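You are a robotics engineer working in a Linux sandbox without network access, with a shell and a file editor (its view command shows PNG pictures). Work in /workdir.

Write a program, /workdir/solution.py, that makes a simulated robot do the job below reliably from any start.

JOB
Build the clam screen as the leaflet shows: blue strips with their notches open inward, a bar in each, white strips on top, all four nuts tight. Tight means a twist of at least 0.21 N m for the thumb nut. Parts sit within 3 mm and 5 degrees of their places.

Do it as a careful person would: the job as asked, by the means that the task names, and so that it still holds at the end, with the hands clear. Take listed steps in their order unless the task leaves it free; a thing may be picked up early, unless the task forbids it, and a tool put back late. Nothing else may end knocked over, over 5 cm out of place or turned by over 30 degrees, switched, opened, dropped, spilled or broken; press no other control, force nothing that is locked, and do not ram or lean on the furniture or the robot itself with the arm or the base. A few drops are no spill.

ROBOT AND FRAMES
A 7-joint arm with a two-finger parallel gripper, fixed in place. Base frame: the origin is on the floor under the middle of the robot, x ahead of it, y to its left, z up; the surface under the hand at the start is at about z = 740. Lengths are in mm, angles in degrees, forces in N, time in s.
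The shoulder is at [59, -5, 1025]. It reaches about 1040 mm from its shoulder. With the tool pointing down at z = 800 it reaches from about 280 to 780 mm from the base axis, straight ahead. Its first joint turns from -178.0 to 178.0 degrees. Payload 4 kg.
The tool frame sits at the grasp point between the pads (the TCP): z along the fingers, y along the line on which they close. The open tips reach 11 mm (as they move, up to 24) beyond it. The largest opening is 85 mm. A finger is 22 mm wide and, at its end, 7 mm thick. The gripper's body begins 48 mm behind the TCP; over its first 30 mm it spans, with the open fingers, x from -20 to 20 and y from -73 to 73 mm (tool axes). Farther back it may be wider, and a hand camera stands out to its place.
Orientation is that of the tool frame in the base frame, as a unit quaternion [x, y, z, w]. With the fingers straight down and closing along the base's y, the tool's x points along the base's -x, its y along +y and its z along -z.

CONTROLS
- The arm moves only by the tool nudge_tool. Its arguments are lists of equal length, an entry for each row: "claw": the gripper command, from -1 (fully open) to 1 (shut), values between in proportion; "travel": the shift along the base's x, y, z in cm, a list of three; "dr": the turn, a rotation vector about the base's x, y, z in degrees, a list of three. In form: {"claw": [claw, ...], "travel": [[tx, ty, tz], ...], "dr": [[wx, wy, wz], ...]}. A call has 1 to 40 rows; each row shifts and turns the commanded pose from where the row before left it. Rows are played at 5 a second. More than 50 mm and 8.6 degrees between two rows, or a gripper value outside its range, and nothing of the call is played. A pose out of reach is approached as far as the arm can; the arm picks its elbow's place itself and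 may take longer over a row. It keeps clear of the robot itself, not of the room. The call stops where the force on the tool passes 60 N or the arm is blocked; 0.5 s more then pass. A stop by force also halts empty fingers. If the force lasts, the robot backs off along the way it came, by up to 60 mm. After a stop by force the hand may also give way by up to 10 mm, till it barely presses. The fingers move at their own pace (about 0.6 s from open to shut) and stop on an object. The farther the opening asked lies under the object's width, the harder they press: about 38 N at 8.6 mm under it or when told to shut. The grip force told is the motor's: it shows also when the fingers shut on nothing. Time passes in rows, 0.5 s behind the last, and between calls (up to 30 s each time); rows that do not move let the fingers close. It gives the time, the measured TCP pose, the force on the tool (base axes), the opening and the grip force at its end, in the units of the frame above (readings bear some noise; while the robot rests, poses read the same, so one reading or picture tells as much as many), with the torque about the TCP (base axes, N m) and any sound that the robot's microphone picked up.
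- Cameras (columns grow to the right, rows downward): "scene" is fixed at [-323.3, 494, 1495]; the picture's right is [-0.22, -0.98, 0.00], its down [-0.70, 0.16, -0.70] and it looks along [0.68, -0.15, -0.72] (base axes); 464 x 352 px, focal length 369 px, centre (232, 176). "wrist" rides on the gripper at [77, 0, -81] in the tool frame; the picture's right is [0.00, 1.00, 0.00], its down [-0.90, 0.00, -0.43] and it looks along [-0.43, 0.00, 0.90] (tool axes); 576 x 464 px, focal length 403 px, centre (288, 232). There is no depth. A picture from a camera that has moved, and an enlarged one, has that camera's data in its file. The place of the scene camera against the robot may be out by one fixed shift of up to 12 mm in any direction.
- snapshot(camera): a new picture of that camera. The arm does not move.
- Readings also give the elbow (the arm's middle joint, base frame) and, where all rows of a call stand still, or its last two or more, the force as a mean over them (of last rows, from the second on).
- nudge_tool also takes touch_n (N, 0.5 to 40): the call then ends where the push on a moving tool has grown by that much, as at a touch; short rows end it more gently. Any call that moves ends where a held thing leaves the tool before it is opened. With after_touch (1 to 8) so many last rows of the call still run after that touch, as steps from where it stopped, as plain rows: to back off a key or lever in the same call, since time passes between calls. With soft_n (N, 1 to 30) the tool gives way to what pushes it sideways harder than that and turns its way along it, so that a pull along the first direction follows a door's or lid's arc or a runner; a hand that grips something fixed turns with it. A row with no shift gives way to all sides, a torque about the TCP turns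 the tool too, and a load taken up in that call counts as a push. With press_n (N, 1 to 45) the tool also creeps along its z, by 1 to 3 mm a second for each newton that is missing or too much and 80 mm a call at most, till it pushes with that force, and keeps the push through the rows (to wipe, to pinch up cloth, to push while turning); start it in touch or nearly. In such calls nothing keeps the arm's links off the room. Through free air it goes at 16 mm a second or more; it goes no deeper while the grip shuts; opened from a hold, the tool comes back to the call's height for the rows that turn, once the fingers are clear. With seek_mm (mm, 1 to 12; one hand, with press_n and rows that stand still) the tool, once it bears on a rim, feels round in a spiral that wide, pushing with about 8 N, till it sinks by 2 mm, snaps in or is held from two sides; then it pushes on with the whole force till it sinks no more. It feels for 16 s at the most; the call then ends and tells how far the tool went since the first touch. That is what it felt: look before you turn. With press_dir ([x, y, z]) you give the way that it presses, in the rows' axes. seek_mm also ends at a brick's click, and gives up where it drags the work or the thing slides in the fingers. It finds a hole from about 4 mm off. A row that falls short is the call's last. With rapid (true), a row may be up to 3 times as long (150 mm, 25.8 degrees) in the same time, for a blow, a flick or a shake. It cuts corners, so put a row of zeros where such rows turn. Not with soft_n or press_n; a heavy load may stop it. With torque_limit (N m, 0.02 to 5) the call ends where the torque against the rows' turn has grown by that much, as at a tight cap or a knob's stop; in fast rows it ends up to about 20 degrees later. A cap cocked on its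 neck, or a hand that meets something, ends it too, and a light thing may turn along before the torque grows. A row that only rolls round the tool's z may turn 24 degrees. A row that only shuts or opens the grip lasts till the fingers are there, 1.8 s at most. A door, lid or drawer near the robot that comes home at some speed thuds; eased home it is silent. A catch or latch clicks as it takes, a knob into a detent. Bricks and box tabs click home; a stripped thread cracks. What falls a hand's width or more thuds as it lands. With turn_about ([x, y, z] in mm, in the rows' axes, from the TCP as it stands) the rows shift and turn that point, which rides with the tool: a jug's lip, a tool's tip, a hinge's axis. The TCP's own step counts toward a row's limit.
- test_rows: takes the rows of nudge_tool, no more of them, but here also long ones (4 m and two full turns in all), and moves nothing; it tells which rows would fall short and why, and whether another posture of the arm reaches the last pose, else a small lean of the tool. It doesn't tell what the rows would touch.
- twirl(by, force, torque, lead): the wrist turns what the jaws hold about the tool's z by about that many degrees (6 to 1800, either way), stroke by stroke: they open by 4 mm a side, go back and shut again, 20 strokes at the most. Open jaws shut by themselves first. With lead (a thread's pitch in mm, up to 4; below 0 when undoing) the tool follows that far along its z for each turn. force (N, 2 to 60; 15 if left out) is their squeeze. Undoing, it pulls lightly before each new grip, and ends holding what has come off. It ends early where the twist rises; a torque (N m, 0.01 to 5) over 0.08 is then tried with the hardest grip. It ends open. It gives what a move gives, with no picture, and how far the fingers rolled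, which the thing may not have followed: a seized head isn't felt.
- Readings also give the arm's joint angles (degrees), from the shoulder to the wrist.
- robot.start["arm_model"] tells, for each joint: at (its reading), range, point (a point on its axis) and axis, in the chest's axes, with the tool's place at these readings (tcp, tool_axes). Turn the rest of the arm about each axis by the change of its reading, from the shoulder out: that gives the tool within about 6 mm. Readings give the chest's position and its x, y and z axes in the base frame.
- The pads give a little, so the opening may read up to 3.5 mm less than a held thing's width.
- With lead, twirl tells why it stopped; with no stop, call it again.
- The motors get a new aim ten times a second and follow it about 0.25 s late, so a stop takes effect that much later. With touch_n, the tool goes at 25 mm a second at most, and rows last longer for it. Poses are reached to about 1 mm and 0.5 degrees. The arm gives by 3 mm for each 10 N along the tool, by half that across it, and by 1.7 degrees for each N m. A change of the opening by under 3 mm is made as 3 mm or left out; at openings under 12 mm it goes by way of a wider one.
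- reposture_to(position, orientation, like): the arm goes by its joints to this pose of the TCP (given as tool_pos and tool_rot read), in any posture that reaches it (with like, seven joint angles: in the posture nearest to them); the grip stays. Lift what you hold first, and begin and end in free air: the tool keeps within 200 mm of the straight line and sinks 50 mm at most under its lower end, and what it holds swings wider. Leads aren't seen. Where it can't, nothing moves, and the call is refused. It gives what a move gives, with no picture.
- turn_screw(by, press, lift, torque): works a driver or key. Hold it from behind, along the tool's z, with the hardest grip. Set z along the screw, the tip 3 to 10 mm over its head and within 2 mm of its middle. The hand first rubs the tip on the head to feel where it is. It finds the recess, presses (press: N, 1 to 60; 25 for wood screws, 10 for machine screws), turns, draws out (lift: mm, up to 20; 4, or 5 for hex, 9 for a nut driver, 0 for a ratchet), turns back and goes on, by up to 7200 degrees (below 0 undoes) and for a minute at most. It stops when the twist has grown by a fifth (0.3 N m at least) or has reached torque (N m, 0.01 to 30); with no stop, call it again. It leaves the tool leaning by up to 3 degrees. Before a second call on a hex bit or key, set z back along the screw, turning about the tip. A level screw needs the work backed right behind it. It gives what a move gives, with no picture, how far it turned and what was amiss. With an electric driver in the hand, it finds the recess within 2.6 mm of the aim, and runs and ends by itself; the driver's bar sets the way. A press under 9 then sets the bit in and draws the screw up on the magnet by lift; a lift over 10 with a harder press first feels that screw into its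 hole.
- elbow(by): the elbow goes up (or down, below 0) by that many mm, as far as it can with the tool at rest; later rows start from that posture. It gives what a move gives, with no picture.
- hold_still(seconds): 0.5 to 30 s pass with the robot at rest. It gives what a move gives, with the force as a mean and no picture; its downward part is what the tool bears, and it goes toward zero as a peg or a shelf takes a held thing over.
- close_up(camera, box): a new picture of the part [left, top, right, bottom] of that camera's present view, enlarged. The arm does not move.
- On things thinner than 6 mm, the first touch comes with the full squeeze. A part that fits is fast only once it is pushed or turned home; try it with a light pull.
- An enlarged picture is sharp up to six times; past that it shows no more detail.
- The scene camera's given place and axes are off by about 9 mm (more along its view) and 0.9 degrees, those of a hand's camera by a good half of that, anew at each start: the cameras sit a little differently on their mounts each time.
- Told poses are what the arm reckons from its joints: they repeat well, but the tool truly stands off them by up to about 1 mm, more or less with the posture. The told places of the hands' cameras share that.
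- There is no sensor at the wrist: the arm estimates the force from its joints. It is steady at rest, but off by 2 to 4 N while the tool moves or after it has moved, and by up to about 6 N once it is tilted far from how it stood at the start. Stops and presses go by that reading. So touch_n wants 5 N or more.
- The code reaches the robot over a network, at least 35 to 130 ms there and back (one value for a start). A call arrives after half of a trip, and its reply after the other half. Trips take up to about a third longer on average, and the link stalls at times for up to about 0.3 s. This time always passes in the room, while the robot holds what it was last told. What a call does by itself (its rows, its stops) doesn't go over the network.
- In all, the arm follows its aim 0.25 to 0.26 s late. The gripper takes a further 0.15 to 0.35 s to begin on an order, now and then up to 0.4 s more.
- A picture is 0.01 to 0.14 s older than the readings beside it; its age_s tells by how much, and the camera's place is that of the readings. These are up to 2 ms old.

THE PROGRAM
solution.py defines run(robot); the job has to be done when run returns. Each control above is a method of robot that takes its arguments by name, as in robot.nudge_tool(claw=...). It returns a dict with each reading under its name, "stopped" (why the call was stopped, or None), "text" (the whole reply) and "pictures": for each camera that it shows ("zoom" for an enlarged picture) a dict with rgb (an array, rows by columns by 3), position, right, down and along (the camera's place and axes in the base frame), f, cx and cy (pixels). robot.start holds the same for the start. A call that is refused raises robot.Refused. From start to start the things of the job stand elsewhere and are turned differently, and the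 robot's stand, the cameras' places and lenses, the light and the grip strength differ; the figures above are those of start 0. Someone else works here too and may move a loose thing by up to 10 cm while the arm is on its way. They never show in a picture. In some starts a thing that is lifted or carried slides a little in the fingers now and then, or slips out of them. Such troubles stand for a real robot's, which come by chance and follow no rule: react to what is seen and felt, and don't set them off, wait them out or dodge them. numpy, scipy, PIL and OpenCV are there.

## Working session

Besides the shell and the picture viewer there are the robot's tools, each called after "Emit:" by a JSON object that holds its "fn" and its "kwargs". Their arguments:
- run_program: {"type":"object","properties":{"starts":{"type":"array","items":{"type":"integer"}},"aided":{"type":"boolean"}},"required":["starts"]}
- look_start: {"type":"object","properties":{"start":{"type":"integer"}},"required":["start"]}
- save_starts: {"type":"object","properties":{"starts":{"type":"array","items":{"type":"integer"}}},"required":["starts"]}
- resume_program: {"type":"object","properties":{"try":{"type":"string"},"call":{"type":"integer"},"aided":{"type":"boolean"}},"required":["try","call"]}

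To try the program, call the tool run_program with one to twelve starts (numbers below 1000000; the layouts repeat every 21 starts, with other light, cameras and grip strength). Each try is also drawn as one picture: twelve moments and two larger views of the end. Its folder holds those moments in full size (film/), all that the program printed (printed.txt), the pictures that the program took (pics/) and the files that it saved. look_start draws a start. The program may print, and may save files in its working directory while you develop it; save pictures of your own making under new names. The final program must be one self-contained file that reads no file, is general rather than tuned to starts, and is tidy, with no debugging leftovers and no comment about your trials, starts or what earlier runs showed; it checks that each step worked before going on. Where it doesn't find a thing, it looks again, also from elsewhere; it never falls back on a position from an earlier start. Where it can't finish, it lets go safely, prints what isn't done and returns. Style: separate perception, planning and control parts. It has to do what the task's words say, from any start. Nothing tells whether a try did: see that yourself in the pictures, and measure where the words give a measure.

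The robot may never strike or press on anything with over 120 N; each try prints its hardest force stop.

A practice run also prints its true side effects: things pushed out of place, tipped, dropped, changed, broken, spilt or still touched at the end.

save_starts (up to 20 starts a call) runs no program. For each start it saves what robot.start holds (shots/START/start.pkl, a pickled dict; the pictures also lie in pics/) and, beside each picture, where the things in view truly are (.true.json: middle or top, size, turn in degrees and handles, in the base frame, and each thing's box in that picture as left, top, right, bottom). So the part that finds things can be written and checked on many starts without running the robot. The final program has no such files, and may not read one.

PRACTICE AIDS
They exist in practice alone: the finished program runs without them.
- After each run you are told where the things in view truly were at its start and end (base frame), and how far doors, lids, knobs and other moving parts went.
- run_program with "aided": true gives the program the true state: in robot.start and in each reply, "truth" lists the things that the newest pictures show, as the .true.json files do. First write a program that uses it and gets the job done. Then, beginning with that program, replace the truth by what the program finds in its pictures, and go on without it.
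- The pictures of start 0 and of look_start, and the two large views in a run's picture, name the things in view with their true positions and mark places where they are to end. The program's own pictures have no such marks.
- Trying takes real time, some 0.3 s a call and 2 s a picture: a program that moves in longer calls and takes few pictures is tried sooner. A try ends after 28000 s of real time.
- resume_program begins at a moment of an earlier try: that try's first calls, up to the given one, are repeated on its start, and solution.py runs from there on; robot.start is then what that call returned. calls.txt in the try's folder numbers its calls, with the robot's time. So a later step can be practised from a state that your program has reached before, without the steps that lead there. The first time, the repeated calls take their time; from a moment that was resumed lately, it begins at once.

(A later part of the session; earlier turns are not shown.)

```bash
cd /workdir && cat src/40_arm.py && sed -n 1,250p src/50_build.py
```

```text
# ------------------------------------------------------------------- control

class Arm:
    """Plays poses on the robot, and keeps track of the pose that it is commanded to."""

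    ROWS = 40
    TOUCH = 8.0

    def __init__(self, robot):
        self.robot = robot
        self.opening, self.holding = FULL_OPENING, False
        self._read(robot.start)

    def _read(self, reply, aim=None):
        self.pose = Pose(reply["tool_pos"], Rotation.from_quat(reply["tool_rot"]).as_matrix())
        self.width, self.joints = reply["width"], reply["joint angles"]
        self.aim = self.pose if aim is None or reply["stopped"] else aim
        return reply

    def _rows(self, poses, openings):
        path = [self.aim] + poses
        return {"claw": [1 - 2 * opening / FULL_OPENING for opening in openings],
                "travel": [((b.p - a.p) / 10).tolist() for a, b in zip(path, poses)],
                "dr": [a.turn_to(b).tolist() for a, b in zip(path, poses)]}

    def _play(self, poses, openings=None, **options):
        """Runs through the poses, a row each; returns why it was stopped, if it was."""
        openings = openings or [self.opening] * len(poses)
        self.holding &= openings[-1] == 0
        for k in range(0, len(poses), self.ROWS):
            path, grips = poses[k:k + self.ROWS], openings[k:k + self.ROWS]
            stopped = self._read(self.robot.nudge_tool(**self._rows(path, grips), **options), path[-1])["stopped"]
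            self.opening = grips[-1]
            if (self.holding and self.width < 5) or "left the tool" in (stopped or ""):
                self.holding = False
                raise Slip("the part slipped out of the fingers")
            if stopped:
                return stopped
        return None

    @staticmethod
    def _line(start, goal, pace):
        count = max(np.linalg.norm(goal.p - start.p) / pace, np.linalg.norm(start.turn_to(goal)) / 7.5, 1)
        return [start.toward(goal, share) for share in np.linspace(0, 1, int(np.ceil(count)) + 1)[1:]]

    def passes(self, poses):
        """Whether the robot can follow these poses without reaching a joint's end or meeting its own body."""
        poses = poses[::-1][::len(poses) // self.ROWS + 1][::-1]
        return "fall short" not in self.robot.test_rows(**self._rows(poses, [self.opening] * len(poses)))["text"]

    def follow(self, poses, opening=None):
        """Moves through free air and comes to rest; a new opening is taken at carrying height."""
        poses = self._line(self.aim, poses[0], 45) + poses[1:] + poses[-1:] * 2
        high = np.maximum.accumulate([pose.p[2] > TRANSIT - 2 for pose in poses])
        stopped = self._play(poses, [opening if up and opening is not None else self.opening for up in high])
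        miss, turn = np.linalg.norm(self.pose.p - self.aim.p), np.linalg.norm(self.aim.turn_to(self.pose))
        self.aim = self.aim.toward(self.pose, 1.0 if miss > 2 or turn > 0.6 else 0.3)
        if stopped:
            raise Trouble(f"the arm was stopped: {stopped}")
        if miss > 12 or turn > 5:
            raise Shortfall("the arm fell short of its goal")

    def move(self, goal, pace=40.0):
        self.follow(self._line(self.aim, goal, pace))

    def rise(self, height, pace=25.0):
        self.move(self.aim.moved(height * UP), pace)

    def settle(self, goal, mark=(0, 0, 0)):
        """Brings this point of the tool exactly to goal; always from above, because of the joints' friction."""
        above = goal.moved(8 * UP)
        for _ in range(5):
            self.follow(self._line(self.aim, above, 40) + self._line(above, goal, 4))
            if span(self.pose(mark), goal(mark)) < 0.55 and np.abs(self.pose.turn_to(goal)).max() < 0.2:
                return

    def feel(self, *goals, pace=4.0, force=TOUCH):
        """Moves gently through these poses; returns whether a touch ended the move."""
        poses = [pose for a, b in zip((self.aim,) + goals, goals) for pose in self._line(a, b, pace)]
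        return bool(self._play(poses, touch_n=force))

    def lower_to(self, height, pace=4.0, force=TOUCH):
        return self.feel(self.aim.at_height(height), pace=pace, force=force)

    def seek(self, radius):
        """Presses down and feels round for a hole."""
        self._play([self.aim] * 4, press_n=9, seek_mm=radius, press_dir=[0, 0, -1])
        self.aim = self.pose

    def circle(self):
        """Moves in widening rounds, bearing down so slightly that the thing below isn't dragged along."""
        low = self.aim.moved(-1.2 * UP)
        rounds = np.linspace(0.7, 3.0, 36)[:, None] * unit(36.0 * np.arange(36))
        self._play([low.moved(shift) for shift in rounds] + [low] * 3)

    def sway(self, reach):
        """Presses down lightly while the hand goes to and fro by this level vector."""
        shares = np.r_[0, 0:3, 3, 3:-3:-1, -3, -3:1, 0] / 3
        self._play([self.aim.moved(share * reach) for share in shares], press_n=8, press_dir=[0, 0, -1])
        self.aim = self.pose

    def grip(self, opening):
        """Opens or shuts the fingers; returns their width."""
        self._play([self.aim], [opening])
        self.holding = opening == 0 and self.width > 5
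        return self.width

    @property
    def contorted(self):
        """Whether the elbow has wandered aside or the wrist has flipped."""
        return abs(self.joints[2]) > 35 or self.joints[5] < 0

    def straighten(self, joints):
        """Takes the posture nearest to these joint angles, if the robot finds a way; the tool ends where it is."""
        with contextlib.suppress(self.robot.Refused):
            self._read(self.robot.reposture_to(position=self.aim.p.tolist(), like=joints.tolist(),
                                               orientation=Rotation.from_matrix(self.aim.R).as_quat().tolist()))

    def twirl(self, torque):
        """Screws a nut on for some strokes; returns the turn and whether the torque was reached."""
        reply = self._read(self.robot.twirl(by=1800, lead=THREAD, torque=torque))
        self.opening = self.width
        return abs(reply["fingers rolled"]), "torque asked for" in (reply["stopped"] or "")


# ------------------------------------------------------------------- the job

GRIP_WIDTH = {"blue": 22.0, "white": 22.0, "bar": 10.0, "nut": 26.5}
NUT_TORQUE, NUT_TORQUE_LEAST = 0.4, 0.28
WALL_SHOWN = 1.8  # how much of the blue wall a seated bar leaves in sight, at the least


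class Builder:
    """Carries out the leaflet's steps and checks each of them."""

    def __init__(self, robot):
        self.arm = Arm(robot)
        self.eye = Eye(robot, self.arm)
        self.scene = Scene()
        self.reach = Reach(robot.start)
        self.planner = Planner(self.scene, self.eye, self.reach)
        self.todo = seats()
        self.site = None      # where the frame was found to be within reach
        self.held = None      # the part in the fingers, in the tool's axes
        self.origin = None    # the tool's pose when it was taken off the table
        self.seat = None      # its seat, turned the way that it goes in
        self.lost = None      # a part that has fallen, about where it should be
        self.attempt = 0      # how often the present step has failed
        self.shaken = False   # whether something has fallen on the frame since its bars were checked
        self.placed = False   # whether a part has been left on the seat that is next to do

    def build(self):
        self.get_bearings()
        while self.todo:
            self.retry(self.fit, 12)
            self.scene.fitted.append(self.todo.pop(0))
            self.placed = False

    def retry(self, step, times):
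        for self.attempt in range(times):
            try:
                return step()
            except Trouble as trouble:
                self.recover(trouble)
                if self.attempt == times - 1:
                    raise

    def recover(self, trouble):
        """Takes note of a lost part, and lets go of anything that was caught by mistake."""
        if isinstance(trouble, Slip) and self.held:
            part, self.held = self.held.within(self.arm.pose), None
            self.placed = part.kind == self.todo[0].kind and span(part.pose.p, self.scene.frame(self.todo[0].pose.p)) < 10
            if not self.placed:
                self.lost = part.on_table()
        if not self.held and self.arm.pose.p[2] < TRANSIT - 3 and self.arm.opening == 0:
            self.arm.grip(self.arm.width + 12)

    # looking

    def travel(self, goal, opening=None):
        arm = self.arm
        routes = self.planner.routes(arm.aim, arm.joints[6], goal, max(arm.width, opening or 0), self.held)
        first = next(routes)
        route = first if arm.passes(first) else next(filter(arm.passes, routes), first)
        try:
            arm.follow(route, opening)
        except Shortfall:
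            self.reach.shortfalls.append(goal)
            raise

    def look_from(self, tool):
        """A view from this pose, or from as near as the arm gets; high up, a poor posture is mended first."""
        try:
            self.travel(tool, None if self.held else FULL_OPENING)
            hampered = self.arm.contorted
        except Shortfall:
            hampered = True
        if hampered and not self.held and self.arm.pose.p[2] > TRANSIT + 60:
            self.arm.straighten(self.reach.joints(tool))
        return self.eye.look()

    def look_at(self, points, distance, slants=()):
        """A view of these points; from another place each time that the step is tried again."""
        heading, distance = self.arm.pose.heading + 25 * self.attempt, distance * (1 + 0.06 * (self.attempt % 3))
        return self.look_from(self.planner.viewpoint(points, distance, heading, slants, self.held))

    def survey(self, shift=0.0):
        return [self.look_from(self.reach.pose(np.add(stance, (-shift, -shift, 0, 0, 0, 0)))) for stance in SURVEY]

    def get_bearings(self):
        """Finds everything, and learns from the frame how the camera sits on the hand."""
        views = []
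        for shift in (0, 14, 7):
            views += self.survey(shift)
            self.eye.tie_to_arm(views)
            if self.scene.note_fixtures(views):
                break
        else:
            raise Trouble("can't find the frame and the leaflet")
        self.retry(self.calibrate, 6)
        frame = self.scene.frame
        self.scene.note_fixtures(views)
        self.scene.frame = frame
        for view in views:
            self.scene.note_parts(view)
        self.scene.note_covered_table()

    def calibrate(self):
        views = [self.spot_frame()]
        for tool in self.planner.calibration_poses():
            views.append(self.look_from(tool))
            self.scene.frame = self.eye.calibrate(views, self.scene.frame, (14, 8, 4, 2, 1) if len(views) < 4 else (4, 2, 1))
        self.eye.tie_to_arm(views)

    def spot_frame(self):
        """Looks at the whole frame, following it if it has been moved."""
        for distance, within in ((330, 120), (420, 200), (480, 400)):
            known = self.scene.frame
            view = self.look_at(known(lattice(*[(-half, half) for half in FRAME_HALF], RAIL_TOP)), distance)
            view = view.without([self.held.within(view.tool)] if self.held else [])
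            for _, pose in Chart(view, self.scene.inset).find("frame", known.p, within)[:1]:
                self.scene.frame = Pose.level(*pose.p[:2], TABLE, known.heading + wrap(pose.heading - known.heading, 180))
                if span(pose.p, known.p) < 30:
                    return view
        raise Trouble("can't find the frame")

    def find_frame(self):
        view = self.spot_frame()
        self.scene.frame = Gauge(view).frame(self.scene.frame, self.scene.covers, 4.0)
        return view

    # the frame

    def frame_in_reach(self):
        """Whether all work on the frame can be done where it is; once that is so, a slight shift doesn't count."""
        frame, site = self.scene.frame, self.site
        if site and span(frame.p, site.p) < 8 and abs(site.turn_to(frame)[2]) < 2:
            return True
        self.site = frame if self.planner.workable(frame) else None
        return self.site is not None

    def bring_frame_in_reach(self):
        for _ in range(10):
            if self.frame_in_reach():
                return
            self.clear_or_draw()
        raise DeadEnd("can't bring the frame within reach")

    def clear_or_draw(self):
        """Takes one nut out of the frame's way or, if none is, draws the frame nearer."""
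        goal = self.planner.frame_move()
        blocking = self.planner.in_the_way(goal)
        if blocking and not self.held:
            nuts = [nut for nut in self.look_for(blocking[0]) if span(nut.pose.p, blocking[0].pose.p) < 25]
            if not nuts:
                return
            self.pick(nuts, None)
        if self.held:
            self.scene.loose.append(self.set_down(goal))
            return
        self.scene.note_parts(self.find_frame())
        if self.planner.in_the_way(goal):
            return
        hold, width, place = self.planner.frame_hold(goal)
        tool = self.scene.frame @ hold
        self.travel(tool.moved(40 * UP), width + 16)
        if self.arm.lower_to(tool.p[2]) or abs(self.arm.grip(0) - width) > 4:
            raise Trouble("didn't get hold of the frame")
        self.arm.move(place @ hold, pace=8)
        self.scene.frame = place
        self.arm.grip(width + 16)
        self.find_frame()

    # taking parts

    def look_for(self, part):
        """Looks at the place of a loose part; returns the parts of its kind that are seen whole there."""
        view = self.look_at(part.outline(12), 300)
        self.scene.forget(part)
        seen = [other for other in self.scene.note_parts(view) if other.kind == part.kind]
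        if part.kind == "blue":
            for other in seen:
                other.wall = Gauge(view).wall_side(other.pose)
        return seen

    def find(self, seat):
        """Parts for this seat, freshly seen; if none is where it was, the table is searched."""
        for shift in (None, 5, 14, 9):
            views = self.survey(shift) if shift else []
            for view in views:
                self.scene.note_parts(view)
            for _ in range(COUNT[seat.kind] + 2):
                known = self.scene.of_kind(seat.kind)
                if known and (seen := self.look_for(self.planner.easiest(known, seat))):
                    return seen
            strangers = [part for view in views if (part := self.scene.stranger_in(view, seat.kind))]
            if strangers and shift > 5:
                self.lost = max(strangers, key=lambda part: part.score - 0.1 * self.planner.misses_on(part))
                raise Trouble(f"a {seat.kind} part lies askew")
        raise DeadEnd(f"can't find a loose {seat.kind} part")

    def fetch(self, seat):
        """Finds and takes a part for this seat; one that can't be taken as it lies counts as fallen."""
        parts = self.find(seat)
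        handy = [part for part in parts if self.planner.can_take(part, seat)]
        if not handy:
            self.lost = min(parts, key=self.planner.misses_on)
            self.scene.forget(self.lost)
            raise Trouble(f"the {seat.kind} part lies awkwardly")
        self.pick(handy, seat)

    def pick(self, parts, seat):
        """Takes the easiest of these parts, in a way that suits the seat."""
        source, grasp = self.planner.grasp(parts, seat)
        try:
            self.held = self.close_on(grasp)
        except Trouble:
            self.planner.failed_picks.append(grasp.part.pose @ grasp.pick)
            raise
        self.seat = grasp.seat
        if source in self.scene.loose:
            self.origin = self.arm.pose
        self.scene.forget(source)
        self.arm.rise(24, pace=8)

    def close_on(self, grasp):
        """Measures the part from close by and shuts the fingers on it; returns it in the tool's axes."""
        part, arm = grasp.part, self.arm
        self.travel(part.pose @ grasp.sight, grasp.opening)
        for _ in range(3):
            measured = Gauge(self.eye.look()).part(part, held=False)
            part = part.at(Pose.level(*measured.p[:2], part.pose.p[2], measured.heading))
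            sight = part.pose @ grasp.sight
            if span(sight.p, arm.aim.p) < 4 and abs(arm.aim.turn_to(sight)[2]) < 2:
                break
            arm.move(sight)
        tool = part.pose @ grasp.pick
        arm.feel(tool.moved((HOVER - 4) * UP), tool, pace=6)
        rest = arm.pose.p[2] - tool.p[2]
        if rest > 3 and grasp.pick(finger_points(grasp.opening))[:, 2].min() + rest > 3.5:
            raise Trouble(f"the fingers met something beside the {part.kind} part")
        if rest > 2:
            arm.move(arm.aim.at_height(arm.pose.p[2]))
        if not -3.5 < arm.grip(0) - GRIP_WIDTH[part.kind] < 2.5:
            raise Trouble(f"missed the {part.kind} part")
        return part.at(grasp.hold.moved(rest * UP).inverse)

    def gauge_held(self, view):
        """Measures how the held part sits. Across the pads it can only be in the middle, and a bar in line."""
        grip = Gauge(view).part(self.held.within(view.tool), held=True).inverse @ view.tool
        x, y, z = grip.p
        if abs(y) > 3:
            raise Trouble(f"the {self.held.kind} part sits askew in the fingers")
        turn = self.held.pose.R.T if self.held.kind == "bar" else grip.R
        self.held = self.held.at(Pose((x, 0, z), turn).inverse)
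```

```bash
cd /workdir && sed -n 251,600p src/50_build.py; cat dev/tail.py
```

```text
    def let_go(self, opening):
        self.arm.grip(opening)
        self.held = None

    def set_down(self, frame):
        """Puts the held part on a free spot, off the frame's way to this place, or else back where it lay."""
        place = self.planner.free_spot(self.held, frame)
        tool = place @ self.held.pose.inverse if place else self.origin
        self.travel(tool.moved(HOVER * UP))
        self.arm.lower_to(tool.p[2] - 2, pace=3)
        part = self.held.within(tool).on_table()
        self.let_go(OPENINGS[part.kind][0 if part.kind == "nut" else -1])
        return part

    # fallen parts

    def retrieve(self):
        """Finds where the lost part has landed, and moves it till it lies the right way up and in the open."""
        for _ in range(8):
            sightings = self.sight_lost()
            part = locate(sightings)
            if part is None:
                break
            flat = self.scene.lying_flat([view for view, _ in sightings], part)
            if flat and self.planner.can_take(flat, self.todo[0] if flat.kind == self.todo[0].kind else None):
                self.scene.loose.append(flat)
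                break
            if part.kind == "nut":
                self.right_nut(part)
            else:
                self.lay_out(part, overturned=bool(flat and flat.overturned))
        self.lost = None

    def sight_lost(self):
        """Views of the lost part from above and from its sides, each with the part as seen; none if it isn't near."""
        view = self.look_at(self.lost.outline(80), 340)
        first = self.scene.stranger_in(view, self.lost.kind, self.lost.pose.p, 170)
        if first is None:
            return []
        self.lost, sightings = first, [(view, first)]
        self.shaken |= frame_area(self.scene.frame).distance(first.outline()) < 20
        for side in (0, 120, 240) if first.kind == "nut" else (90, 270):
            view = self.look_at(first.outline(20), 240, [unit(first.pose.heading + side)])
            if part := self.scene.stranger_in(view, first.kind, first.pose.p, 36):
                sightings.append((view, part))
        return sightings

    def right_nut(self, nut):
        """Takes a fallen nut, and sets it down with the hand swung so that it tips toward upright."""
        tool, opening, pitch = self.planner.righting_grasp(nut)
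        self.grab(nut, tool, opening)
        swung = hand_pose(self.origin.p, hand_angles(self.origin)[0], pitch)
        points = (swung @ self.held.pose)(nut_outline())
        lowest = min(points[:, 2].min(), swung(finger_points(self.arm.width))[:, 2].min() - 2)
        self.held = nut.at(swung.inverse @ Pose.level(*points.mean(0)[:2], lowest, swung.heading))
        self.lost = self.set_down(self.scene.frame)

    def lay_out(self, part, overturned):
        """Moves a strip or bar into the open; a strip that doesn't lie right gets a quarter turn toward its -y."""
        self.grab(part, *self.planner.rough_grasp(part))
        on_side = self.arm.width < GRIP_WIDTH[part.kind] - 4
        if part.kind == "blue" and (overturned or on_side):
            self.tip_on_rails()
        else:
            self.lost = self.set_down(self.scene.frame)
            if on_side:
                self.push_over(self.lost)
        self.planner.failed_picks.clear()

    def tip_on_rails(self):
        """Leaves the held strip lying across the frame, turned onto its next face."""
        tool = self.planner.tipping_pose(self.held)
        self.travel(tool.moved(HOVER * UP))
        self.arm.lower_to(tool.p[2] - 4, pace=3)
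        self.lost = self.held.within(tool).on_table()
        self.let_go(TIPPING_OPENING)
        self.arm.move(self.arm.aim @ Pose((0, 0, -45)), pace=8)

    def push_over(self, strip):
        """Lays down a strip that stands on edge between the open fingers; a rising stroke keeps it from sliding."""
        start = self.arm.aim.moved((TABLE + 9 - self.arm.aim(finger_points(self.arm.width))[:, 2].min()) * UP)
        self.arm.feel(start, start.moved(strip.pose.R @ (0, -30, 18)), pace=3)

    def grab(self, part, tool, opening):
        """Takes hold of a part whose pose is only roughly known, reaching deeper after each miss."""
        room = tool(finger_points(GRIP_WIDTH[part.kind]))[:, 2].min() - TABLE - 1
        deeper = min(1 + 3 * self.planner.misses_on(part), room)
        self.planner.failed_picks.append(tool)
        self.travel(tool.at_height(max(TRANSIT, tool.p[2] + HOVER)), opening)
        self.arm.lower_to(tool.p[2] - deeper)
        if self.arm.pose.p[2] > tool.p[2] + 12 or not 6 < self.arm.grip(0) < GRIP_WIDTH[part.kind] + 5:
            raise Trouble(f"missed the fallen {part.kind} part")
        self.origin = self.arm.pose
        self.held = part.within(self.origin.inverse)
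        self.arm.rise(30, pace=8)

    # fitting parts

    def fit(self):
        """Fills the next seat. Further attempts look for the frame anew, and some take a fresh grip."""
        seat = self.todo[0]
        if self.attempt:
            self.find_frame()
        if self.held and (self.attempt % 3 == 2 or self.lost or not self.frame_in_reach()):
            self.lost = self.set_down(self.scene.frame)
        if self.lost:
            self.retrieve()
            self.find_frame()
        self.bring_frame_in_reach()
        insert, finish = {"bar": (self.seat_bar, self.check_bar), "nut": (self.seat_nut, self.tighten)}.get(
            seat.kind, (self.seat_strip, self.check_strip))
        if not self.placed:
            if not self.held:
                if self.shaken and seat.kind == "white":
                    self.review_bars()
                self.fetch(seat)
            self.line_up()
            insert()
            self.placed = True
        finish(seat)

    def tool_for(self, place):
        """The tool's pose that puts the held part at this place in the frame's axes."""
        return self.scene.frame @ place @ self.held.pose.inverse

    def line_up(self):
        """Measures the held part and the frame in one picture."""
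        self.travel(self.tool_for(beside(self.seat)))
        view = self.eye.look()
        self.gauge_held(view)
        self.scene.frame = Gauge(view).frame(self.scene.frame, self.scene.covers + [self.held.within(view.tool)])

    def hover(self, height):
        """Holds the part exactly over its seat, with its underside this far above the table."""
        mark = self.held.pose((STUD_X if self.held.kind in ("blue", "white") else 0, 0, 0))
        self.arm.settle(self.tool_for(self.seat.pose.at_height(height)), mark)

    def underside(self):
        """How high the held part is above the table."""
        return (self.arm.pose @ self.held.pose).p[2] - TABLE

    def lower_held(self, height, pace=4.0, force=Arm.TOUCH):
        self.arm.lower_to(self.arm.pose.p[2] + height - self.underside(), pace, force)

    def work_down(self, height):
        """Lowers the held strip, circling where a hole catches; returns whether both got down to this height."""
        holes = lattice((-STUD_X, STUD_X), 0, 0)
        for attempt in range(5):
            if attempt:
                self.arm.circle()
            self.lower_held(min(height, self.underside() - 1), pace=2, force=7)
            view = self.eye.look()
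            self.gauge_held(view)
            if self.held.within(view.tool).pose(holes)[:, 2].max() < TABLE + height + 3:
                return True
        return False

    def work_home(self):
        """Works the held strip over the studs' shoulders; if one end stays up, lifts it level again.

        A hole that rests on a shoulder only tips the strip in the fingers, too slightly to be felt or seen.
        """
        home = SEAT[self.seat.kind]
        self.work_down(STUD_SHOULDER - 5.5)
        self.arm.circle()
        self.lower_held(home - 1, force=10)
        if self.underside() < home + 4:
            return True
        self.gauge_held(self.eye.look())
        self.arm.move(self.tool_for(self.seat.pose.at_height(STUD_SHOULDER + 3)), pace=4)
        self.gauge_held(self.eye.look())
        return False

    def seat_strip(self):
        self.hover(STUD_TOP + 4)
        if not self.work_down(STUD_TOP - 8):
            raise Trouble("the strip didn't pass over both studs")
        if not any(self.work_home() for _ in range(3)):
            raise Trouble("the strip catches on a stud's shoulder")
        if self.seat.kind == "blue":
            outward = self.scene.frame.R[:, 1] * np.sign(self.seat.pose.p[1])
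            self.arm.feel(self.arm.aim.moved(1.2 * outward), pace=0.6)
        self.let_go(36)

    def seat_bar(self):
        self.hover(SEAT["bar"] + 14)
        self.lower_held(SEAT["bar"] - 3, pace=3)
        if self.underside() > SEAT["bar"] + 2.2:
            self.arm.sway(3 * self.scene.frame.R[:, 1])
        if self.underside() > SEAT["bar"] + 3:
            raise Trouble("the bar didn't drop into its notches")
        self.let_go(22)

    def seat_nut(self):
        """Sets the nut on its stud. Feeling for the stud may draw the frame along."""
        self.hover(STUD_TOP + 4)
        entered = STUD_TOP - NUT_ENTRY + 2.5
        self.lower_held(STUD_TOP - NUT_ENTRY - 3, pace=2)
        if self.underside() > entered:
            self.arm.seek(3)
        if self.underside() > entered:
            raise Trouble("the nut didn't find the stud")
        drawn = self.held.within(self.arm.pose).pose.p - self.scene.frame(self.seat.pose.p)
        self.scene.frame = self.scene.frame.moved(drawn * (1, 1, 0))
        self.let_go(44)

    # checking and finishing parts

    def missing(self, seat):
        """Notes that the seat is empty after all, and that its part may lie nearby."""
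        self.placed, self.lost = False, seat.within(self.scene.frame)
        return Trouble(f"the {seat.kind} part isn't on its seat")

    def take_off(self, part, seat):
        self.pick([part], seat)
        self.placed = False

    def inspect(self, seat, distance, slanted):
        """Looks at a seat; returns a gauge for the picture, and the part as it should lie."""
        part = seat.within(self.scene.frame)
        view = self.look_at(part.outline(8), distance, [side * part.pose.R[:, 1] for side in (-1, 1) if slanted])
        self.scene.frame = Gauge(view).frame(self.scene.frame, self.scene.covers + [part])
        return Gauge(view), seat.within(self.scene.frame)

    def check_strip(self, seat):
        """Sees that the strip lies flat, and makes sure by touch if the picture leaves a doubt."""
        gauge, strip = self.inspect(seat, 240, slanted=True)
        lift = gauge.strip_lift(strip)
        if lift is None:
            raise self.missing(seat)
        if lift > 2 and not any(self.press_home(strip, way) for way in (90, 0, 45, 135)):
            self.take_off(strip, seat)
            raise Trouble(f"the {seat.kind} strip binds on the studs")

    def press_home(self, strip, way):
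        """Presses on a strip's ends and rubs those that hang on a stud; returns whether both were down."""
        down = True
        for x in (22 - STUD_X, STUD_X - 22):
            if self.touch_top(strip.pose((x, 0, SIZE[strip.kind][2])), strip.pose.heading, 14) > 4:
                self.arm.sway(2.5 * unit(strip.pose.heading + way))
                down = False
        return down

    def check_bar(self, seat):
        gauge, bar = self.inspect(seat, 200, slanted=False)
        wall = gauge.wall_beyond(bar)
        if wall is None:
            raise self.missing(seat)
        if wall < WALL_SHOWN:
            self.take_off(bar, seat)
            raise Trouble("the bar rests on a wall")

    def review_bars(self):
        """Checks the bars again while they lie open; one that has been knocked out becomes the next to do."""
        fitted = self.scene.fitted
        for seat in [seat for seat in fitted if seat.kind == "bar" and fitted[-1].kind == "bar"]:
            gauge, bar = self.inspect(seat, 200, slanted=False)
            if (gauge.wall_beyond(bar) or 0) < WALL_SHOWN:
                fitted.remove(seat)
                self.todo.insert(0, seat)
                self.placed = True
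                raise Trouble("a bar has left its notches")
        self.shaken = False

    def touch_top(self, point, heading, force=Arm.TOUCH):
        """Presses the shut fingers down onto a point; returns how far above it they stop."""
        tool = self.planner.upright(point + fingertip(0) * UP, heading)
        self.travel(tool.at_height(TRANSIT), 0)
        self.arm.lower_to(tool.p[2] - 5, force=force)
        return self.arm.pose.p[2] - tool.p[2]

    def tighten(self, seat):
        nut = seat.within(self.scene.frame)
        nut = nut.at(Pose.level(*nut.pose.p, self.arm.pose.heading))
        grip = self.planner.tool_on(nut, 0, 0, 44)
        self.travel((nut.pose @ grip).at_height(TRANSIT), 44)
        try:
            tool = Gauge(self.eye.look()).part(nut, held=False) @ grip
        except Trouble:
            raise self.missing(seat) from None
        self.arm.settle(tool.moved(16 * UP))
        self.arm.lower_to(tool.p[2])
        if self.arm.pose.p[2] > tool.p[2] + 3:
            raise Trouble("the fingers met something beside the nut")
        way = seat.pose.p[2] - SEAT["nut"]
        if self.screw_down(way) < way - 1.5:
            top = np.r_[tool.p[:2], TABLE + SEAT["nut"] + SIZE["nut"][2]]
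            if self.touch_top(top, self.arm.pose.heading) > 3.3:
                raise Trouble("the nut has stuck before reaching the strip")

    def screw_down(self, way):
        """Turns the nut till it is tight; returns how far along the thread the fingers have turned.

        Beyond the nut's whole way they can only be slipping, and the lesser torque will do.
        """
        gone = 0.0
        for _ in range(6):
            turn, tight = self.arm.twirl(NUT_TORQUE if gone < way + 0.6 else NUT_TORQUE_LEAST)
            gone += turn / 360 * THREAD
            if tight:
                return gone
        raise Trouble("the nut doesn't get tight")

    def withdraw(self):
        """Puts down what is still held, and takes the hand up and clear of the work."""
        if self.held:
            self.set_down(self.scene.frame)
        self.travel(self.reach.pose((self.reach.azimuth(self.arm.pose.p), 470, TABLE + 330, 0, 0, 0)))


def run(robot):
    builder = Builder(robot)
    try:
        builder.build()
    except (Trouble, DeadEnd, robot.Refused) as trouble:
        missing = ", ".join(seat.kind for seat in builder.todo)
        print(f"Not finished: {trouble}. Still to fit: {missing}.")
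    try:
        builder.retry(builder.withdraw, 3)
    except (Trouble, robot.Refused) as trouble:
        print(f"Could not withdraw the hand: {trouble}.")


# ---- dev logging
import warnings; warnings.simplefilter("ignore")
import pickle as _pk, time as _tm, traceback as _tb
np.set_printoptions(suppress=True, linewidth=200, precision=2)
_LOG = open("log.txt", "w", buffering=1); _S = dict(t=0.0, calls=0, pic=0, depth=0, b=None); _REC = []
def _say(*a): print(f"{_S['t']:7.1f} c{_S['calls']:<4}" + " " * _S["depth"], *a, file=_LOG)
def _fmt(x):
    if isinstance(x, Pose): return str(np.r_[x.p, Rotation.from_matrix(x.R).as_euler("ZYX", degrees=True)])
    if isinstance(x, Part): return f"{x.kind}{_fmt(x.pose)}w{x.wall}"
    if isinstance(x, View): return f"pic{x.index}"
    if isinstance(x, (list, tuple)): return "[" + ",".join(map(_fmt, x[:4])) + "]"
    if isinstance(x, Grasp): return f"pick{x.pick.p}{np.array(hand_angles(x.pick))} o{x.opening}"
    if isinstance(x, float): return f"{x:.2f}"
    if isinstance(x, np.ndarray) and x.size > 6: return "pts"
    return str(x)[:100]
class _Robot:
    def __init__(s, r): s._r = r; s.start = r.start; s.Refused = r.Refused
    def __getattr__(s, name):
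        def call(**k):
            _S["calls"] += 1
            try: o = getattr(s._r, name)(**k)
            except s._r.Refused as e: _S["calls"] -= 1; _say("REFUSED", name, e); raise
            _S["t"] = o.get("time", _S["t"])
            if o.get("truth"): _S["truth"] = _S["last"] = o["truth"]
            extra = {x: o[x] for x in o if x not in ("stopped", "text", "time", "tool_pos", "tool_rot", "wrist_force", "wrist_torque", "width", "grasp_force", "joint angles", "elbow", "chest position", "chest axes", "pictures", "truth", "mean force") and not x.startswith("joints allow")}
            if name == "test_rows":
                if "fall short" in o["text"]: _say("? test", o["text"][:200])
            elif name != "snapshot":
                opts = {x: k[x] for x in k if x not in ("claw", "travel", "dr")}
                odd = [l for l in o["text"].split("\n") if ":" not in l[:60]]
                _say(".", name[:5], len(k.get("claw", "")), opts or "", o["tool_pos"], "F", o["wrist_force"], "w", o["width"], "q", [round(q) for q in o["joint angles"]], (o["stopped"] or "")[:110], extra or "", [l[:200] for l in odd if l != o["stopped"]] or "")
            return o
        return call
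def _wrap(cls, name, quiet=False):
    f = getattr(cls, name)
    def g(self, *a, **k):
        if not quiet: _say(">", name, *map(_fmt, a), self.attempt if name == "fit" else "")
        if cls is Builder and name in ("fit", "seat_strip", "seat_bar", "seat_nut", "tighten", "withdraw", "retrieve"): _checkpoint(name)
        if cls is Gauge: _REC.append((name, self.view.index, _pk.dumps((a, k))))
        if name in ("check_strip", "check_bar", "tighten"): _say("  u", round(_S.get("u", 0), 1))
        if name == "let_go" and self.held: _S["u"] = (self.arm.pose @ self.held.pose).p[2] - TABLE
        _S["depth"] += 1
        try: r = f(self, *a, **k)
        except Trouble as e:
            _S["depth"] -= 1
            if not getattr(e, "told", 0): _say("!! TROUBLE", name, f"pic{_S['pic']}", e); e.told = 1
            raise
        _S["depth"] -= 1
        if quiet: _say("=", name, f"pic{_S['pic']}", _fmt(r))
        if name == "part" and k.get("held"): g_ = r.inverse @ self.view.tool; _say("  grip", g_.p, np.array(hand_angles(g_)))
        if cls is Eye and name == "calibrate": _say("  mount", _fmt(self.nominal.inverse @ self.mount))
        if name in ("get_bearings",): _say("  leaflet", _fmt(self.scene.leaflet), [(p.kind, round(p.score, 2)) for p in self.scene.loose]); _say("  nuts", [p.pose.p for p in self.scene.of_kind("nut")])
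        return r
    setattr(cls, name, g)
_VIEWS = {}; _CHECK = []
def _checkpoint(name):
    b = _S["b"]
    _CHECK.append((name, _S["calls"], _pk.dumps(dict(b={k: v for k, v in b.__dict__.items() if k not in ("arm", "eye", "scene", "reach", "planner", "get_bearings")}, scene=b.scene.__dict__, eye={k: v for k, v in b.eye.__dict__.items() if k not in ("robot", "arm")}, claw=b.arm.opening, aim=b.arm.aim, reach=b.reach.__dict__))))
_look = Eye.look
def _look2(self):
    v = _look(self); _S["pic"] += 1; v.index = _S["pic"]
    _VIEWS[v.index] = dict(call=_S["calls"], width=self.arm.width, reading=(v.reading.p, v.reading.R), eye=[(self.nominal.p, self.nominal.R), (self.mount.p, self.mount.R), self.offset], table=self.table_colour, truth=_S.pop("truth", None))
    return v
Eye.look = _look2
for _n, _f in list(vars(Builder).items()):
    if callable(_f) and _n not in ("__init__", "retry", "travel", "look_from", "look_at", "tool_for", "build", "lower_held", "bring_frame_in_reach", "frame_in_reach", "missing", "inspect"): _wrap(Builder, _n, _n in ("gauge_held", "underside", "touch_top", "work_down", "work_home"))
for _n, _f in list(vars(Gauge).items()):
    if callable(_f) and _n[0] != "_": _wrap(Gauge, _n, True)
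_tri = triangulate
def triangulate(s):
    r = _tri(s); _REC.append(("tri", s[0][0].index, _pk.dumps((([(v.index, p) for v, p in s], r), {}))))
    _say("= triangulate", [(v.index, round(p.score, 2)) for v, p in s], _fmt(r), r.axis[:, 2] - TABLE, "truth", sorted([(round(span(t["centre"], r.pose.p)), t["centre"], t["yaw"]) for t in _S.get("last") or []])[:1]); return r
_nl = nut_lie
def nut_lie(s):
    r = _nl(s); _REC.append(("lie2", s[0][0].index, _pk.dumps((([(v.index, p) for v, p in s], r), {}))))
    _say("= nut_lie", [v.index for v, _ in s], meeting_point(s), r.pose((0, 0, 8.5)), "tilt", round(r.pose.tilt), round(bearing(r.pose.R[:, 2]))); return r
_wrap(Planner, "righting_grasp", True); _wrap(Planner, "tipping_pose", True); _wrap(Planner, "free_spot", True); _wrap(Scene, "stranger_in", True); _wrap(Scene, "lying_flat", True); _wrap(Eye, "calibrate", True); _wrap(Planner, "grasp", True); _wrap(Planner, "frame_move", True)
_init = Builder.__init__
def _init2(self, robot):
    if _RESUME: robot.start = dict(robot.start, **_RESUME["start"])
    _init(self, robot); _S["b"] = self
    if _RESUME:
        import base64, io
        class U(_pk.Unpickler):
            def find_class(s, m, n): return globals()[n] if n in ("Pose", "Part", "Grasp") else super().find_class(m, n)
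        st = U(io.BytesIO(base64.b64decode(_RESUME["state"]))).load()
        self.__dict__.update(st["b"]); self.scene.__dict__.update(st["scene"]); self.eye.__dict__.update(st["eye"]); self.arm.opening = st["claw"]; self.arm.holding = bool(self.held); self.arm.aim = st["aim"]; self.reach.__dict__.update(st["reach"])
        self.get_bearings = lambda: None; _S["calls"] = _RESUME["call"]
Builder.__init__ = _init2
_run = run
def run(robot):
    import sys, types
    m = sys.modules.setdefault(Pose.__module__, types.ModuleType(Pose.__module__))
    for c in (Pose, Part, Grasp): setattr(m, c.__name__, c)
    try: _run(_Robot(robot))
    except Exception: _say(_tb.format_exc()); raise
    finally:
        _say("cpu", _tm.process_time()); _pk.dump(dict(views=_VIEWS, rec=_REC, check=_CHECK), open("log.pkl", "wb"))
        print("troubles:", sum("!! TROUBLE" in l for l in open("log.txt")))
_RESUME = None
```

```bash
cd /workdir && ls runs | tail -8; cat dev/tr.sh dev/show.sh dev/exp.sh; cat /tmp/x7.py; cat dev/lib.py | head -80
```

```text
045_start136
046_start131
046_start133
046_start136
047_start134
047_start136
047_start137
047_start138
#!/bin/bash
# tr.sh run [before] [after] [max] : log lines around troubles
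grep -m ${4:-3} -B${2:-8} -A${3:-2} '!! TROUBLE' /workdir/runs/$1*/log.txt | sed -e 's/  */ /g' -e 's/ 0\. 0\. *\]/]/g' -e "s/{'touch_n': \([0-9.]*\)}/T\1/" -e 's/stopped in row \([0-9]*\): the force on the tool changed.*/TOUCH\1/' | cut -c1-${W:-190}
#!/bin/bash
# show.sh run t0 t1 [drop-regex]
awk -v a=$2 -v b=$3 '$1>a && $1<b' /workdir/runs/$1*/log.txt | sed -e 's/  */ /g' -e 's/ -\?0\. -\?0\. *\]/]/g' -e "s/{'touch_n': \([0-9.]*\)}/T\1/" -e 's/stopped in row \([0-9]*\): the force on the tool changed.*/TOUCH\1/' -e "${Q:-s/ q \[[^]]*\]//}" -e 's/ c[0-9]* / /' | grep -v "spot_frame\|find_frame\|> fit\|recover\|stranger_in\|> let_go\|> look_for\|> find \|> pick\|sight_lost\|= gauge_held\|= grasp\|${4:-zzzz}" | cut -c1-${W:-150}
for r in /workdir/runs/$1*; do echo "== $r"; sed -e 's/  */ /g' $r/log.txt | awk '/EXP/{printf "\n%s ",$0; next} /> tip_on_rails/{printf "TIP "} /> push_over/{printf "PUSH "} /> set_down/{printf "DOWN "} /> grab/{printf "GRAB "} /> right_nut/{printf "NUT "} /= wall_side/{printf "wall%s ",$6} /> seat_/{printf "SEAT "} /TROUBLE/{printf "[%s] ",$0} END{print ""}'; done

_lu = Builder.line_up; _DROP = dict(n=0, done=set())
def _line_up(self):
    key = len(self.todo)
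    if key not in _DROP["done"]:
        _DROP["done"].add(key); arm = self.arm; _DROP["n"] += 1
        route = next(self.planner.routes(arm.aim, arm.joints[6], self.tool_for(beside(self.seat)), arm.width, self.held))
        r = (5, 6, 4, 7, 5, 3, 6)[_DROP["n"] % 7]; route = (route + route[-1:] * 9)[:r + 1]
        arm._play(route, [0] * (r - 2) + [arm.width + 14] * 3); arm.grip(0); _say("EXP drop", self.held.kind, r)
        raise Slip("test drop")
    _lu(self)
Builder.line_up = _line_up
Builder.tighten = lambda self, seat: None
import glob,pickle,sys,time,numpy as np
np.set_printoptions(suppress=True,linewidth=200,precision=2)
exec(''.join(open(f).read() for f in sorted(glob.glob('/workdir/src/*.py'))))
from PIL import Image,ImageDraw
class FakeEye:
    def __init__(s):
        s.nominal=Pose((77,0,-80.9),euler('xyz',-25.5,0,90)); s.mount=s.nominal; s.offset=np.zeros(3); s.slack=10; s.table_colour=np.array([95,150,100.])
KIND={'screen frame':'frame','steel bar':'bar','notched strip':'blue','clamp strip':'white','thumb nut':'nut'}
def truths(L):
    T=[]
    for l in L:
        for t in (l.get('truth') or l['o'].get('truth') or []):
            k=KIND.get(t['name']); c=np.array(t['centre'])
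            if k and not any(k==a and span(c,b)<5 for a,b,_ in T): T.append((k,c,t['yaw']+(90 if k=='bar' else 0)))
    return T
def outline(view,kind,pose,im,col):
    if kind=='leaflet': P=[(0,-212,0),(0,212,0),(157,212,267),(157,-212,267)]
    else:
        a,b,h=(332,200,20) if kind=='frame' else SIZE[kind]; P=[(-a/2,-b/2,h),(a/2,-b/2,h),(a/2,b/2,h),(-a/2,b/2,h)]
    cv2.polylines(im,[(view.project(pose(P))*16).astype(np.int32)],True,col,1,cv2.LINE_AA,4)

TRACES=[]
_Trace=Trace
class Trace(_Trace):
    def __init__(s,view,tone,pose,edges,reach,least=0.1):
        super().__init__(view,tone,pose,edges,reach,least); s.pose,s.edges=pose,edges; TRACES[:]=[s]
def overlay(v,z=1):
    im=cv2.resize(v.rgb.astype(np.uint8),None,fx=z,fy=z,interpolation=cv2.INTER_CUBIC)
    cs,_=cv2.findContours(cv2.resize(v.clear,None,fx=z,fy=z,interpolation=cv2.INTER_NEAREST),cv2.RETR_LIST,cv2.CHAIN_APPROX_SIMPLE); cv2.drawContours(im,cs,-1,(255,0,255),1)
    for tr in TRACES:
        for p in tr.view.project(tr.pose(tr.edges[:,0])): cv2.circle(im,tuple(((p+.5)*z-.5).clip(-1e4,1e4).round().astype(int).tolist()),1,(255,0,0),-1)
        for p in tr.pixels: cv2.circle(im,tuple(((p+.5)*z-.5).round().astype(int).tolist()),1,(255,255,0),-1)
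    TRACES.clear()
    return im
def sheet(ims,cols,f='/tmp/a.png'):
    ims=list(ims)+[np.zeros_like(ims[0])]*(-len(ims)%cols)
    Image.fromarray(np.vstack([np.hstack(ims[i:i+cols]) for i in range(0,len(ims),cols)])).save(f)

import json,io
class _U(pickle.Unpickler):
    def find_class(s,m,n): return globals()[n] if n in ('Pose','Part','Grasp') else super().find_class(m,n)
def unp(b): return _U(io.BytesIO(b)).load()
def show(p): return np.r_[p.p,Rotation.from_matrix(p.R).as_euler('ZYX',degrees=True)]
class Run:
    def __init__(s,d):
        s.d=glob.glob(f'/workdir/runs/{d}*')[0]; s.log=pickle.load(open(s.d+'/log.pkl','rb')); s.files=[f for f in sorted(glob.glob(s.d+'/pics/*wrist.png'),key=lambda f:int(f.split('/')[-1].split('_')[0])) if not f.split('/')[-1].startswith('000')]
        s.files=s.files[len(s.files)-len(s.log['views']):]
    def view(s,k):
        m=s.log['views'][k]; f=s.files[k-1]; j=json.load(open(f[:-4]+'.json')); j['rgb']=np.array(Image.open(f).convert('RGB'))
        e=FakeEye(); e.nominal=Pose(*m['eye'][0]); e.mount=Pose(*m['eye'][1]); e.offset=m['eye'][2]; e.table_colour=np.float32(m['table'])
        return View(j,e,Pose(*m['reading']),m['width'])
    def calls(s,k=None): return [(n,i,unp(b)) for n,i,b in s.log['rec'] if k is None or i==k]
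    def state(s,k):
        c=s.log['views'][k]['call']; return unp([b for n,cc,b in s.log['check'] if cc<=c][-1])
def plot(sc,frames=(),marks=()):
    im=np.full((800,800,3),255,np.uint8); P=lambda p:np.c_[(p[:,0]+200)*.55,800-(p[:,1]+300)*.55].astype(np.int32)
    for p in P(SURROUNDINGS[sc.bare]): cv2.circle(im,tuple(p.tolist()),1,(0,190,0),-1)
    for p in sc.loose: cv2.polylines(im,[cv2.convexHull(P(p.outline()))],True,(0,0,0))
    for f in (sc.frame,*frames): cv2.polylines(im,[cv2.convexHull(P(f(lattice((-166,166),(-100,100),0))))],True,(0,0,255))
    for r in (340,690,760): cv2.polylines(im,[P(r*unit(np.arange(-50,101.))+(59,-5,0))],False,(255,0,255))
    for m in marks: cv2.circle(im,tuple(P(m[None])[0].tolist()),3,(255,0,0),-1)
    return im
```

```bash
cd /workdir && dev/exp.sh 047 2>&1 | cut -c1-200 | head -60
```

```text
== /workdir/runs/047_start134
wall1 wall1 
 127.2 c82 EXP drop blue 6 [ 127.2 c82 !! TROUBLE fit pic21 test drop] wall0 GRAB TIP GRAB TIP GRAB DOWN wall1 wall1 SEAT wall1 
 354.4 c200 EXP drop blue 4 [ 354.4 c200 !! TROUBLE fit pic45 test drop] wall1 wall1 SEAT 
 438.7 c254 EXP drop bar 7 [ 438.7 c254 !! TROUBLE fit pic58 test drop] GRAB DOWN [ 515.7 c298 !! TROUBLE line_up pic68 the part slipped out of the fingers] SEAT 
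 581.2 c346 EXP drop bar 5 [ 581.2 c346 !! TROUBLE fit pic79 test drop] GRAB DOWN SEAT 
 677.4 c409 EXP drop bar 3 [ 677.4 c409 !! TROUBLE fit pic93 test drop] SEAT 
 746.0 c457 EXP drop bar 6 [ 746.0 c457 !! TROUBLE fit pic104 test drop] GRAB DOWN SEAT 
 853.7 c520 EXP drop bar 5 [ 853.7 c520 !! TROUBLE fit pic118 test drop] GRAB DOWN SEAT 
 962.2 c587 EXP drop bar 6 [ 962.2 c587 !! TROUBLE fit pic132 test drop] [ 998.8 c613 !! TROUBLE line_up pic139 the part slipped out of the fingers] SEAT 
 1069.8 c661 EXP drop bar 4 [ 1069.8 c661 !! TROUBLE fit pic150 test drop] GRAB DOWN SEAT 
 1178.1 c728 EXP drop bar 7 [ 1178.1 c728 !! TROUBLE fit pic164 test drop] GRAB DOWN SEAT 
 1316.0 c823 EXP drop white 5 [ 1316.0 c823 !! TROUBLE fit pic186 test drop] SEAT 
 1388.6 c872 EXP drop white 3 [ 1388.6 c872 !! TROUBLE fit pic199 test drop] SEAT 
 1496.6 c929 EXP drop nut 6 [ 1496.6 c929 !! TROUBLE fit pic213 test drop] NUT GRAB [ 1524.3 c949 !! TROUBLE grab pic218 missed the fallen nut part] NUT GRAB [ 1554.0 c967 !! TROUBLE grab pic223 misse
 1665.9 c1033 EXP drop nut 5 [ 1665.9 c1033 !! TROUBLE fit pic238 test drop] SEAT 
 1725.1 c1080 EXP drop nut 6 [ 1725.1 c1080 !! TROUBLE fit pic249 test drop] NUT GRAB DOWN SEAT 
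 1826.8 c1150 EXP drop nut 4 [ 1826.8 c1150 !! TROUBLE fit pic264 test drop] [ 1916.7 c1225 !! TROUBLE find pic289 a nut part lies askew] NUT GRAB DOWN NUT GRAB [ 2007.0 c1265 !! TROUBLE grab pic298 m
== /workdir/runs/047_start136
wall1 
 108.1 c66 EXP drop blue 6 [ 108.1 c66 !! TROUBLE fit pic19 test drop] [ 110.5 c69 !! TROUBLE frame pic20 the frame is not where it was] GRAB DOWN wall1 wall1 SEAT wall1 
 247.3 c148 EXP drop blue 4 [ 247.3 c148 !! TROUBLE fit pic38 test drop] wall1 wall1 SEAT 
 326.1 c200 EXP drop bar 7 [ 326.1 c200 !! TROUBLE fit pic51 test drop] SEAT 
 393.2 c244 EXP drop bar 5 [ 393.2 c244 !! TROUBLE fit pic62 test drop] SEAT 
 471.9 c291 EXP drop bar 3 [ 471.9 c291 !! TROUBLE fit pic73 test drop] SEAT 
 540.4 c336 EXP drop bar 6 [ 540.4 c336 !! TROUBLE fit pic84 test drop] GRAB DOWN SEAT 
 640.3 c398 EXP drop bar 5 [ 640.3 c398 !! TROUBLE fit pic98 test drop] GRAB DOWN SEAT 
 742.6 c462 EXP drop bar 6 [ 742.6 c462 !! TROUBLE fit pic112 test drop] GRAB DOWN SEAT [ 923.3 c582 !! TROUBLE find pic147 a bar part lies askew] [ 1047.2 c657 !! TROUBLE find pic172 a bar part lies 
== /workdir/runs/047_start137
wall1 
 104.7 c65 EXP drop blue 6 [ 104.7 c65 !! TROUBLE fit pic19 test drop] GRAB DOWN wall1 wall1 SEAT wall1 
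 218.1 c135 EXP drop blue 4 [ 218.1 c135 !! TROUBLE fit pic35 test drop] wall1 wall1 SEAT 
 305.1 c187 EXP drop bar 7 [ 305.1 c187 !! TROUBLE fit pic48 test drop] GRAB DOWN SEAT 
 419.8 c255 EXP drop bar 5 [ 419.8 c255 !! TROUBLE fit pic62 test drop] [ 449.2 c273 !! TROUBLE grasp pic68 found no way to take the bar] SEAT 
 483.0 c299 EXP drop bar 3 [ 483.0 c299 !! TROUBLE fit pic73 test drop] GRAB DOWN SEAT 
 579.2 c362 EXP drop bar 6 [ 579.2 c362 !! TROUBLE fit pic87 test drop] GRAB [ 616.7 c378 !! TROUBLE grab pic91 missed the fallen bar part] SEAT 
 691.7 c426 EXP drop bar 5 [ 691.7 c426 !! TROUBLE fit pic102 test drop] GRAB DOWN SEAT [ 796.5 c489 !! TROUBLE close_on pic116 missed the bar part] 
 819.4 c504 EXP drop bar 6 [ 819.4 c504 !! TROUBLE fit pic119 test drop] GRAB DOWN SEAT [ 907.1 c556 !! TROUBLE grasp pic131 found no way to take the bar] [ 997.6 c626 !! TROUBLE find pic154 a bar par
== /workdir/runs/047_start138
wall1 
 110.0 c65 EXP drop blue 6 [ 110.0 c65 !! TROUBLE fit pic19 test drop] wall0 GRAB TIP GRAB DOWN wall-1 wall1 SEAT wall-1 
 285.6 c161 EXP drop blue 4 [ 285.6 c161 !! TROUBLE fit pic39 test drop] wall-1 wall-1 SEAT 
 386.3 c222 EXP drop bar 7 [ 386.3 c222 !! TROUBLE fit pic53 test drop] GRAB DOWN SEAT 
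 480.5 c285 EXP drop bar 5 [ 480.5 c285 !! TROUBLE fit pic67 test drop] SEAT 
 542.7 c329 EXP drop bar 3 [ 542.7 c329 !! TROUBLE fit pic78 test drop] SEAT 
 603.1 c373 EXP drop bar 6 [ 603.1 c373 !! TROUBLE fit pic89 test drop] [ 623.6 c386 !! TROUBLE grasp pic93 found no way to take the bar] GRAB DOWN SEAT 
 722.1 c441 EXP drop bar 5 [ 722.1 c441 !! TROUBLE fit pic103 test drop] GRAB [ 752.3 c457 !! TROUBLE grab pic107 missed the fallen bar part] GRAB DOWN SEAT 
 859.5 c521 EXP drop bar 6 [ 859.5 c521 !! TROUBLE fit pic121 test drop] GRAB DOWN SEAT 
 952.1 c587 EXP drop bar 4 [ 952.1 c587 !! TROUBLE fit pic135 test drop] SEAT [ 1097.9 c692 !! TROUBLE find pic167 a bar part lies askew] GRAB DOWN 
 1206.9 c738 EXP drop bar 7 [ 1206.9 c738 !! TROUBLE fit pic177 test drop] GRAB DOWN SEAT 
 1318.2 c827 EXP drop white 5 [ 1318.2 c827 !! TROUBLE fit pic199 test drop] SEAT 
 1404.6 c882 EXP drop white 3 [ 1404.6 c882 !! TROUBLE fit pic213 test drop] SEAT 
 1490.8 c936 EXP drop nut 6 [ 1490.8 c936 !! TROUBLE fit pic227 test drop] NUT GRAB DOWN NUT GRAB DOWN SEAT 
 1638.3 c1023 EXP drop nut 5 [ 1638.3 c1023 !! TROUBLE fit pic246 test drop] NUT GRAB DOWN NUT GRAB DOWN SEAT 
 1799.7 c1114 EXP drop nut 6 [ 1799.7 c1114 !! TROUBLE fit pic265 test drop] NUT GRAB DOWN NUT GRAB DOWN NUT GRAB DOWN SEAT [ 2047.8 c1280 !! TROUBLE find pic308 a nut part lies askew] NUT GRAB [ 2104
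```

```bash
cd /workdir && W=170 dev/show.sh 047_start137 419 460 '\. nudge\|> line_up' | head -30; echo ......; W=170 dev/show.sh 047_start137 579 650 '> line_up' | head -50
```

```text
 419.8 EXP drop bar 5
 419.8 !! TROUBLE fit pic62 test drop
 422.5 = frame pic63 [410.72 420.17 740. 138.57]
 422.5 > retrieve 
 441.2 = triangulate [(64, 0.64), (66, 0.67)] bar[328.96 588.71 742.73 47.04 0.2 0. ]w0 [8.05 7.41] truth [(1, [330.0, 588.0, 745.0], -43.0)]
 441.2 = lying_flat pic66 bar[329.62 587.1 740. 47.75]w0
 446.2 = frame pic67 [410.69 420. 740. 138.59]
 446.2 > fetch bar[-77.5 0. 25. 90.]w0 
 449.2 !! TROUBLE grasp pic68 found no way to take the bar
 449.2 > close_on pick[16.68 0. 21.8 ][-0. 7. 0.] o20 
 453.0 = part pic69 [234.07 662. 745. 47.58]
......
 579.2 . nudge 1 [352.2, 590.4, 844.8] F [-0.3, 0.5, -0.8] w 0.0 
 579.2 EXP drop bar 6
 579.2 !! TROUBLE fit pic87 test drop
 581.9 . nudge 10 [375.7, 376.6, 1079.4] F [-1.2, 2.2, 1.1] w 85.1 
 581.9 = frame pic88 [410.45 420.25 740. 138.58]
 581.9 > retrieve 
 585.5 . nudge 14 [380.3, 540.0, 1044.4] F [0.7, 0.5, 0.8] w 85.1 
 594.1 . nudge 31 [336.4, 538.1, 995.4] F [0.6, -0.1, -0.9] w 85.1 
 603.4 . nudge 40 [268.3, 603.2, 994.7] F [-0.3, -0.1, -1.1] w 85.1 
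 604.2 . nudge 1 [268.4, 603.1, 995.2] F [-0.2, 0.2, -1.2] w 85.1 
 604.2 = triangulate [(89, 0.64), (90, 0.61), (91, 0.62)] bar[321.13 593.82 741.8 47.41 0.21 0. ]w0 [7.13 6.47] truth [(6, [325.0, 598.0, 745.0], 137.0)]
 604.2 = lying_flat pic91 None
 604.2 > lay_out bar[321.13 593.82 741.8 47.41 0.21 0. ]w0 
 604.2 > grab bar[321.13 593.82 741.8 47.41 0.21 0. ]w0 [312.52 584.45 763.81 47.41 0.21 180. ] 24 
 613.3 . nudge 19 [312.8, 584.3, 844.3] F [0.1, 0.6, -1.6] w 24.0 
 616.7 . nudge 21 T8.0 [312.1, 584.5, 798.1] F [-0.1, -0.6, 1.4] w 24.0 TOUCH14
 616.7 !! TROUBLE grab pic91 missed the fallen bar part
 619.9 . nudge 13 [380.4, 375.0, 1102.7] F [-1.2, 1.3, -1.3] w 85.1 
 619.9 = frame pic92 [410.4 420.49 740. 138.59]
 619.9 > retrieve 
 623.1 . nudge 12 [391.7, 498.2, 1162.8] F [-1.1, -0.7, 0.2] w 85.1 
 629.5 . nudge 23 [357.3, 582.8, 928.0] F [0.0, -0.3, -1.4] w 85.1 
 637.6 . nudge 35 [258.8, 610.2, 974.2] F [-2.0, -0.2, -0.7] w 85.1 
 637.6 = triangulate [(93, 0.63), (94, 0.6), (95, 0.61)] bar[310.13 610.3 691.81 47.19 1.22 0. ]w0 [-41.24 -45.14] truth [(19, [325.0, 598.0, 745.0], 137.0)]
 642.4 . nudge 18 [380.0, 375.3, 1102.3] F [-3.1, 1.2, -0.7] w 85.1 
 642.4 = frame pic96 [410.26 420.14 740. 138.6]
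 642.4 > fetch bar[-15.5 0. 25. 90.]w0 
 645.9 . nudge 13 [163.5, 667.0, 991.4] F [-1.1, 0.2, 0.2] w 85.1 
 645.9 > close_on pick[16.63 -2.29 22.29][-0. 7. 8.] o24 
 649.1 . nudge 10 [179.9, 732.1, 792.5] F [-0.6, 0.6, -0.3] w 24.3 
 649.1 = part pic98 [166.49 721.52 745. 47.6]
```

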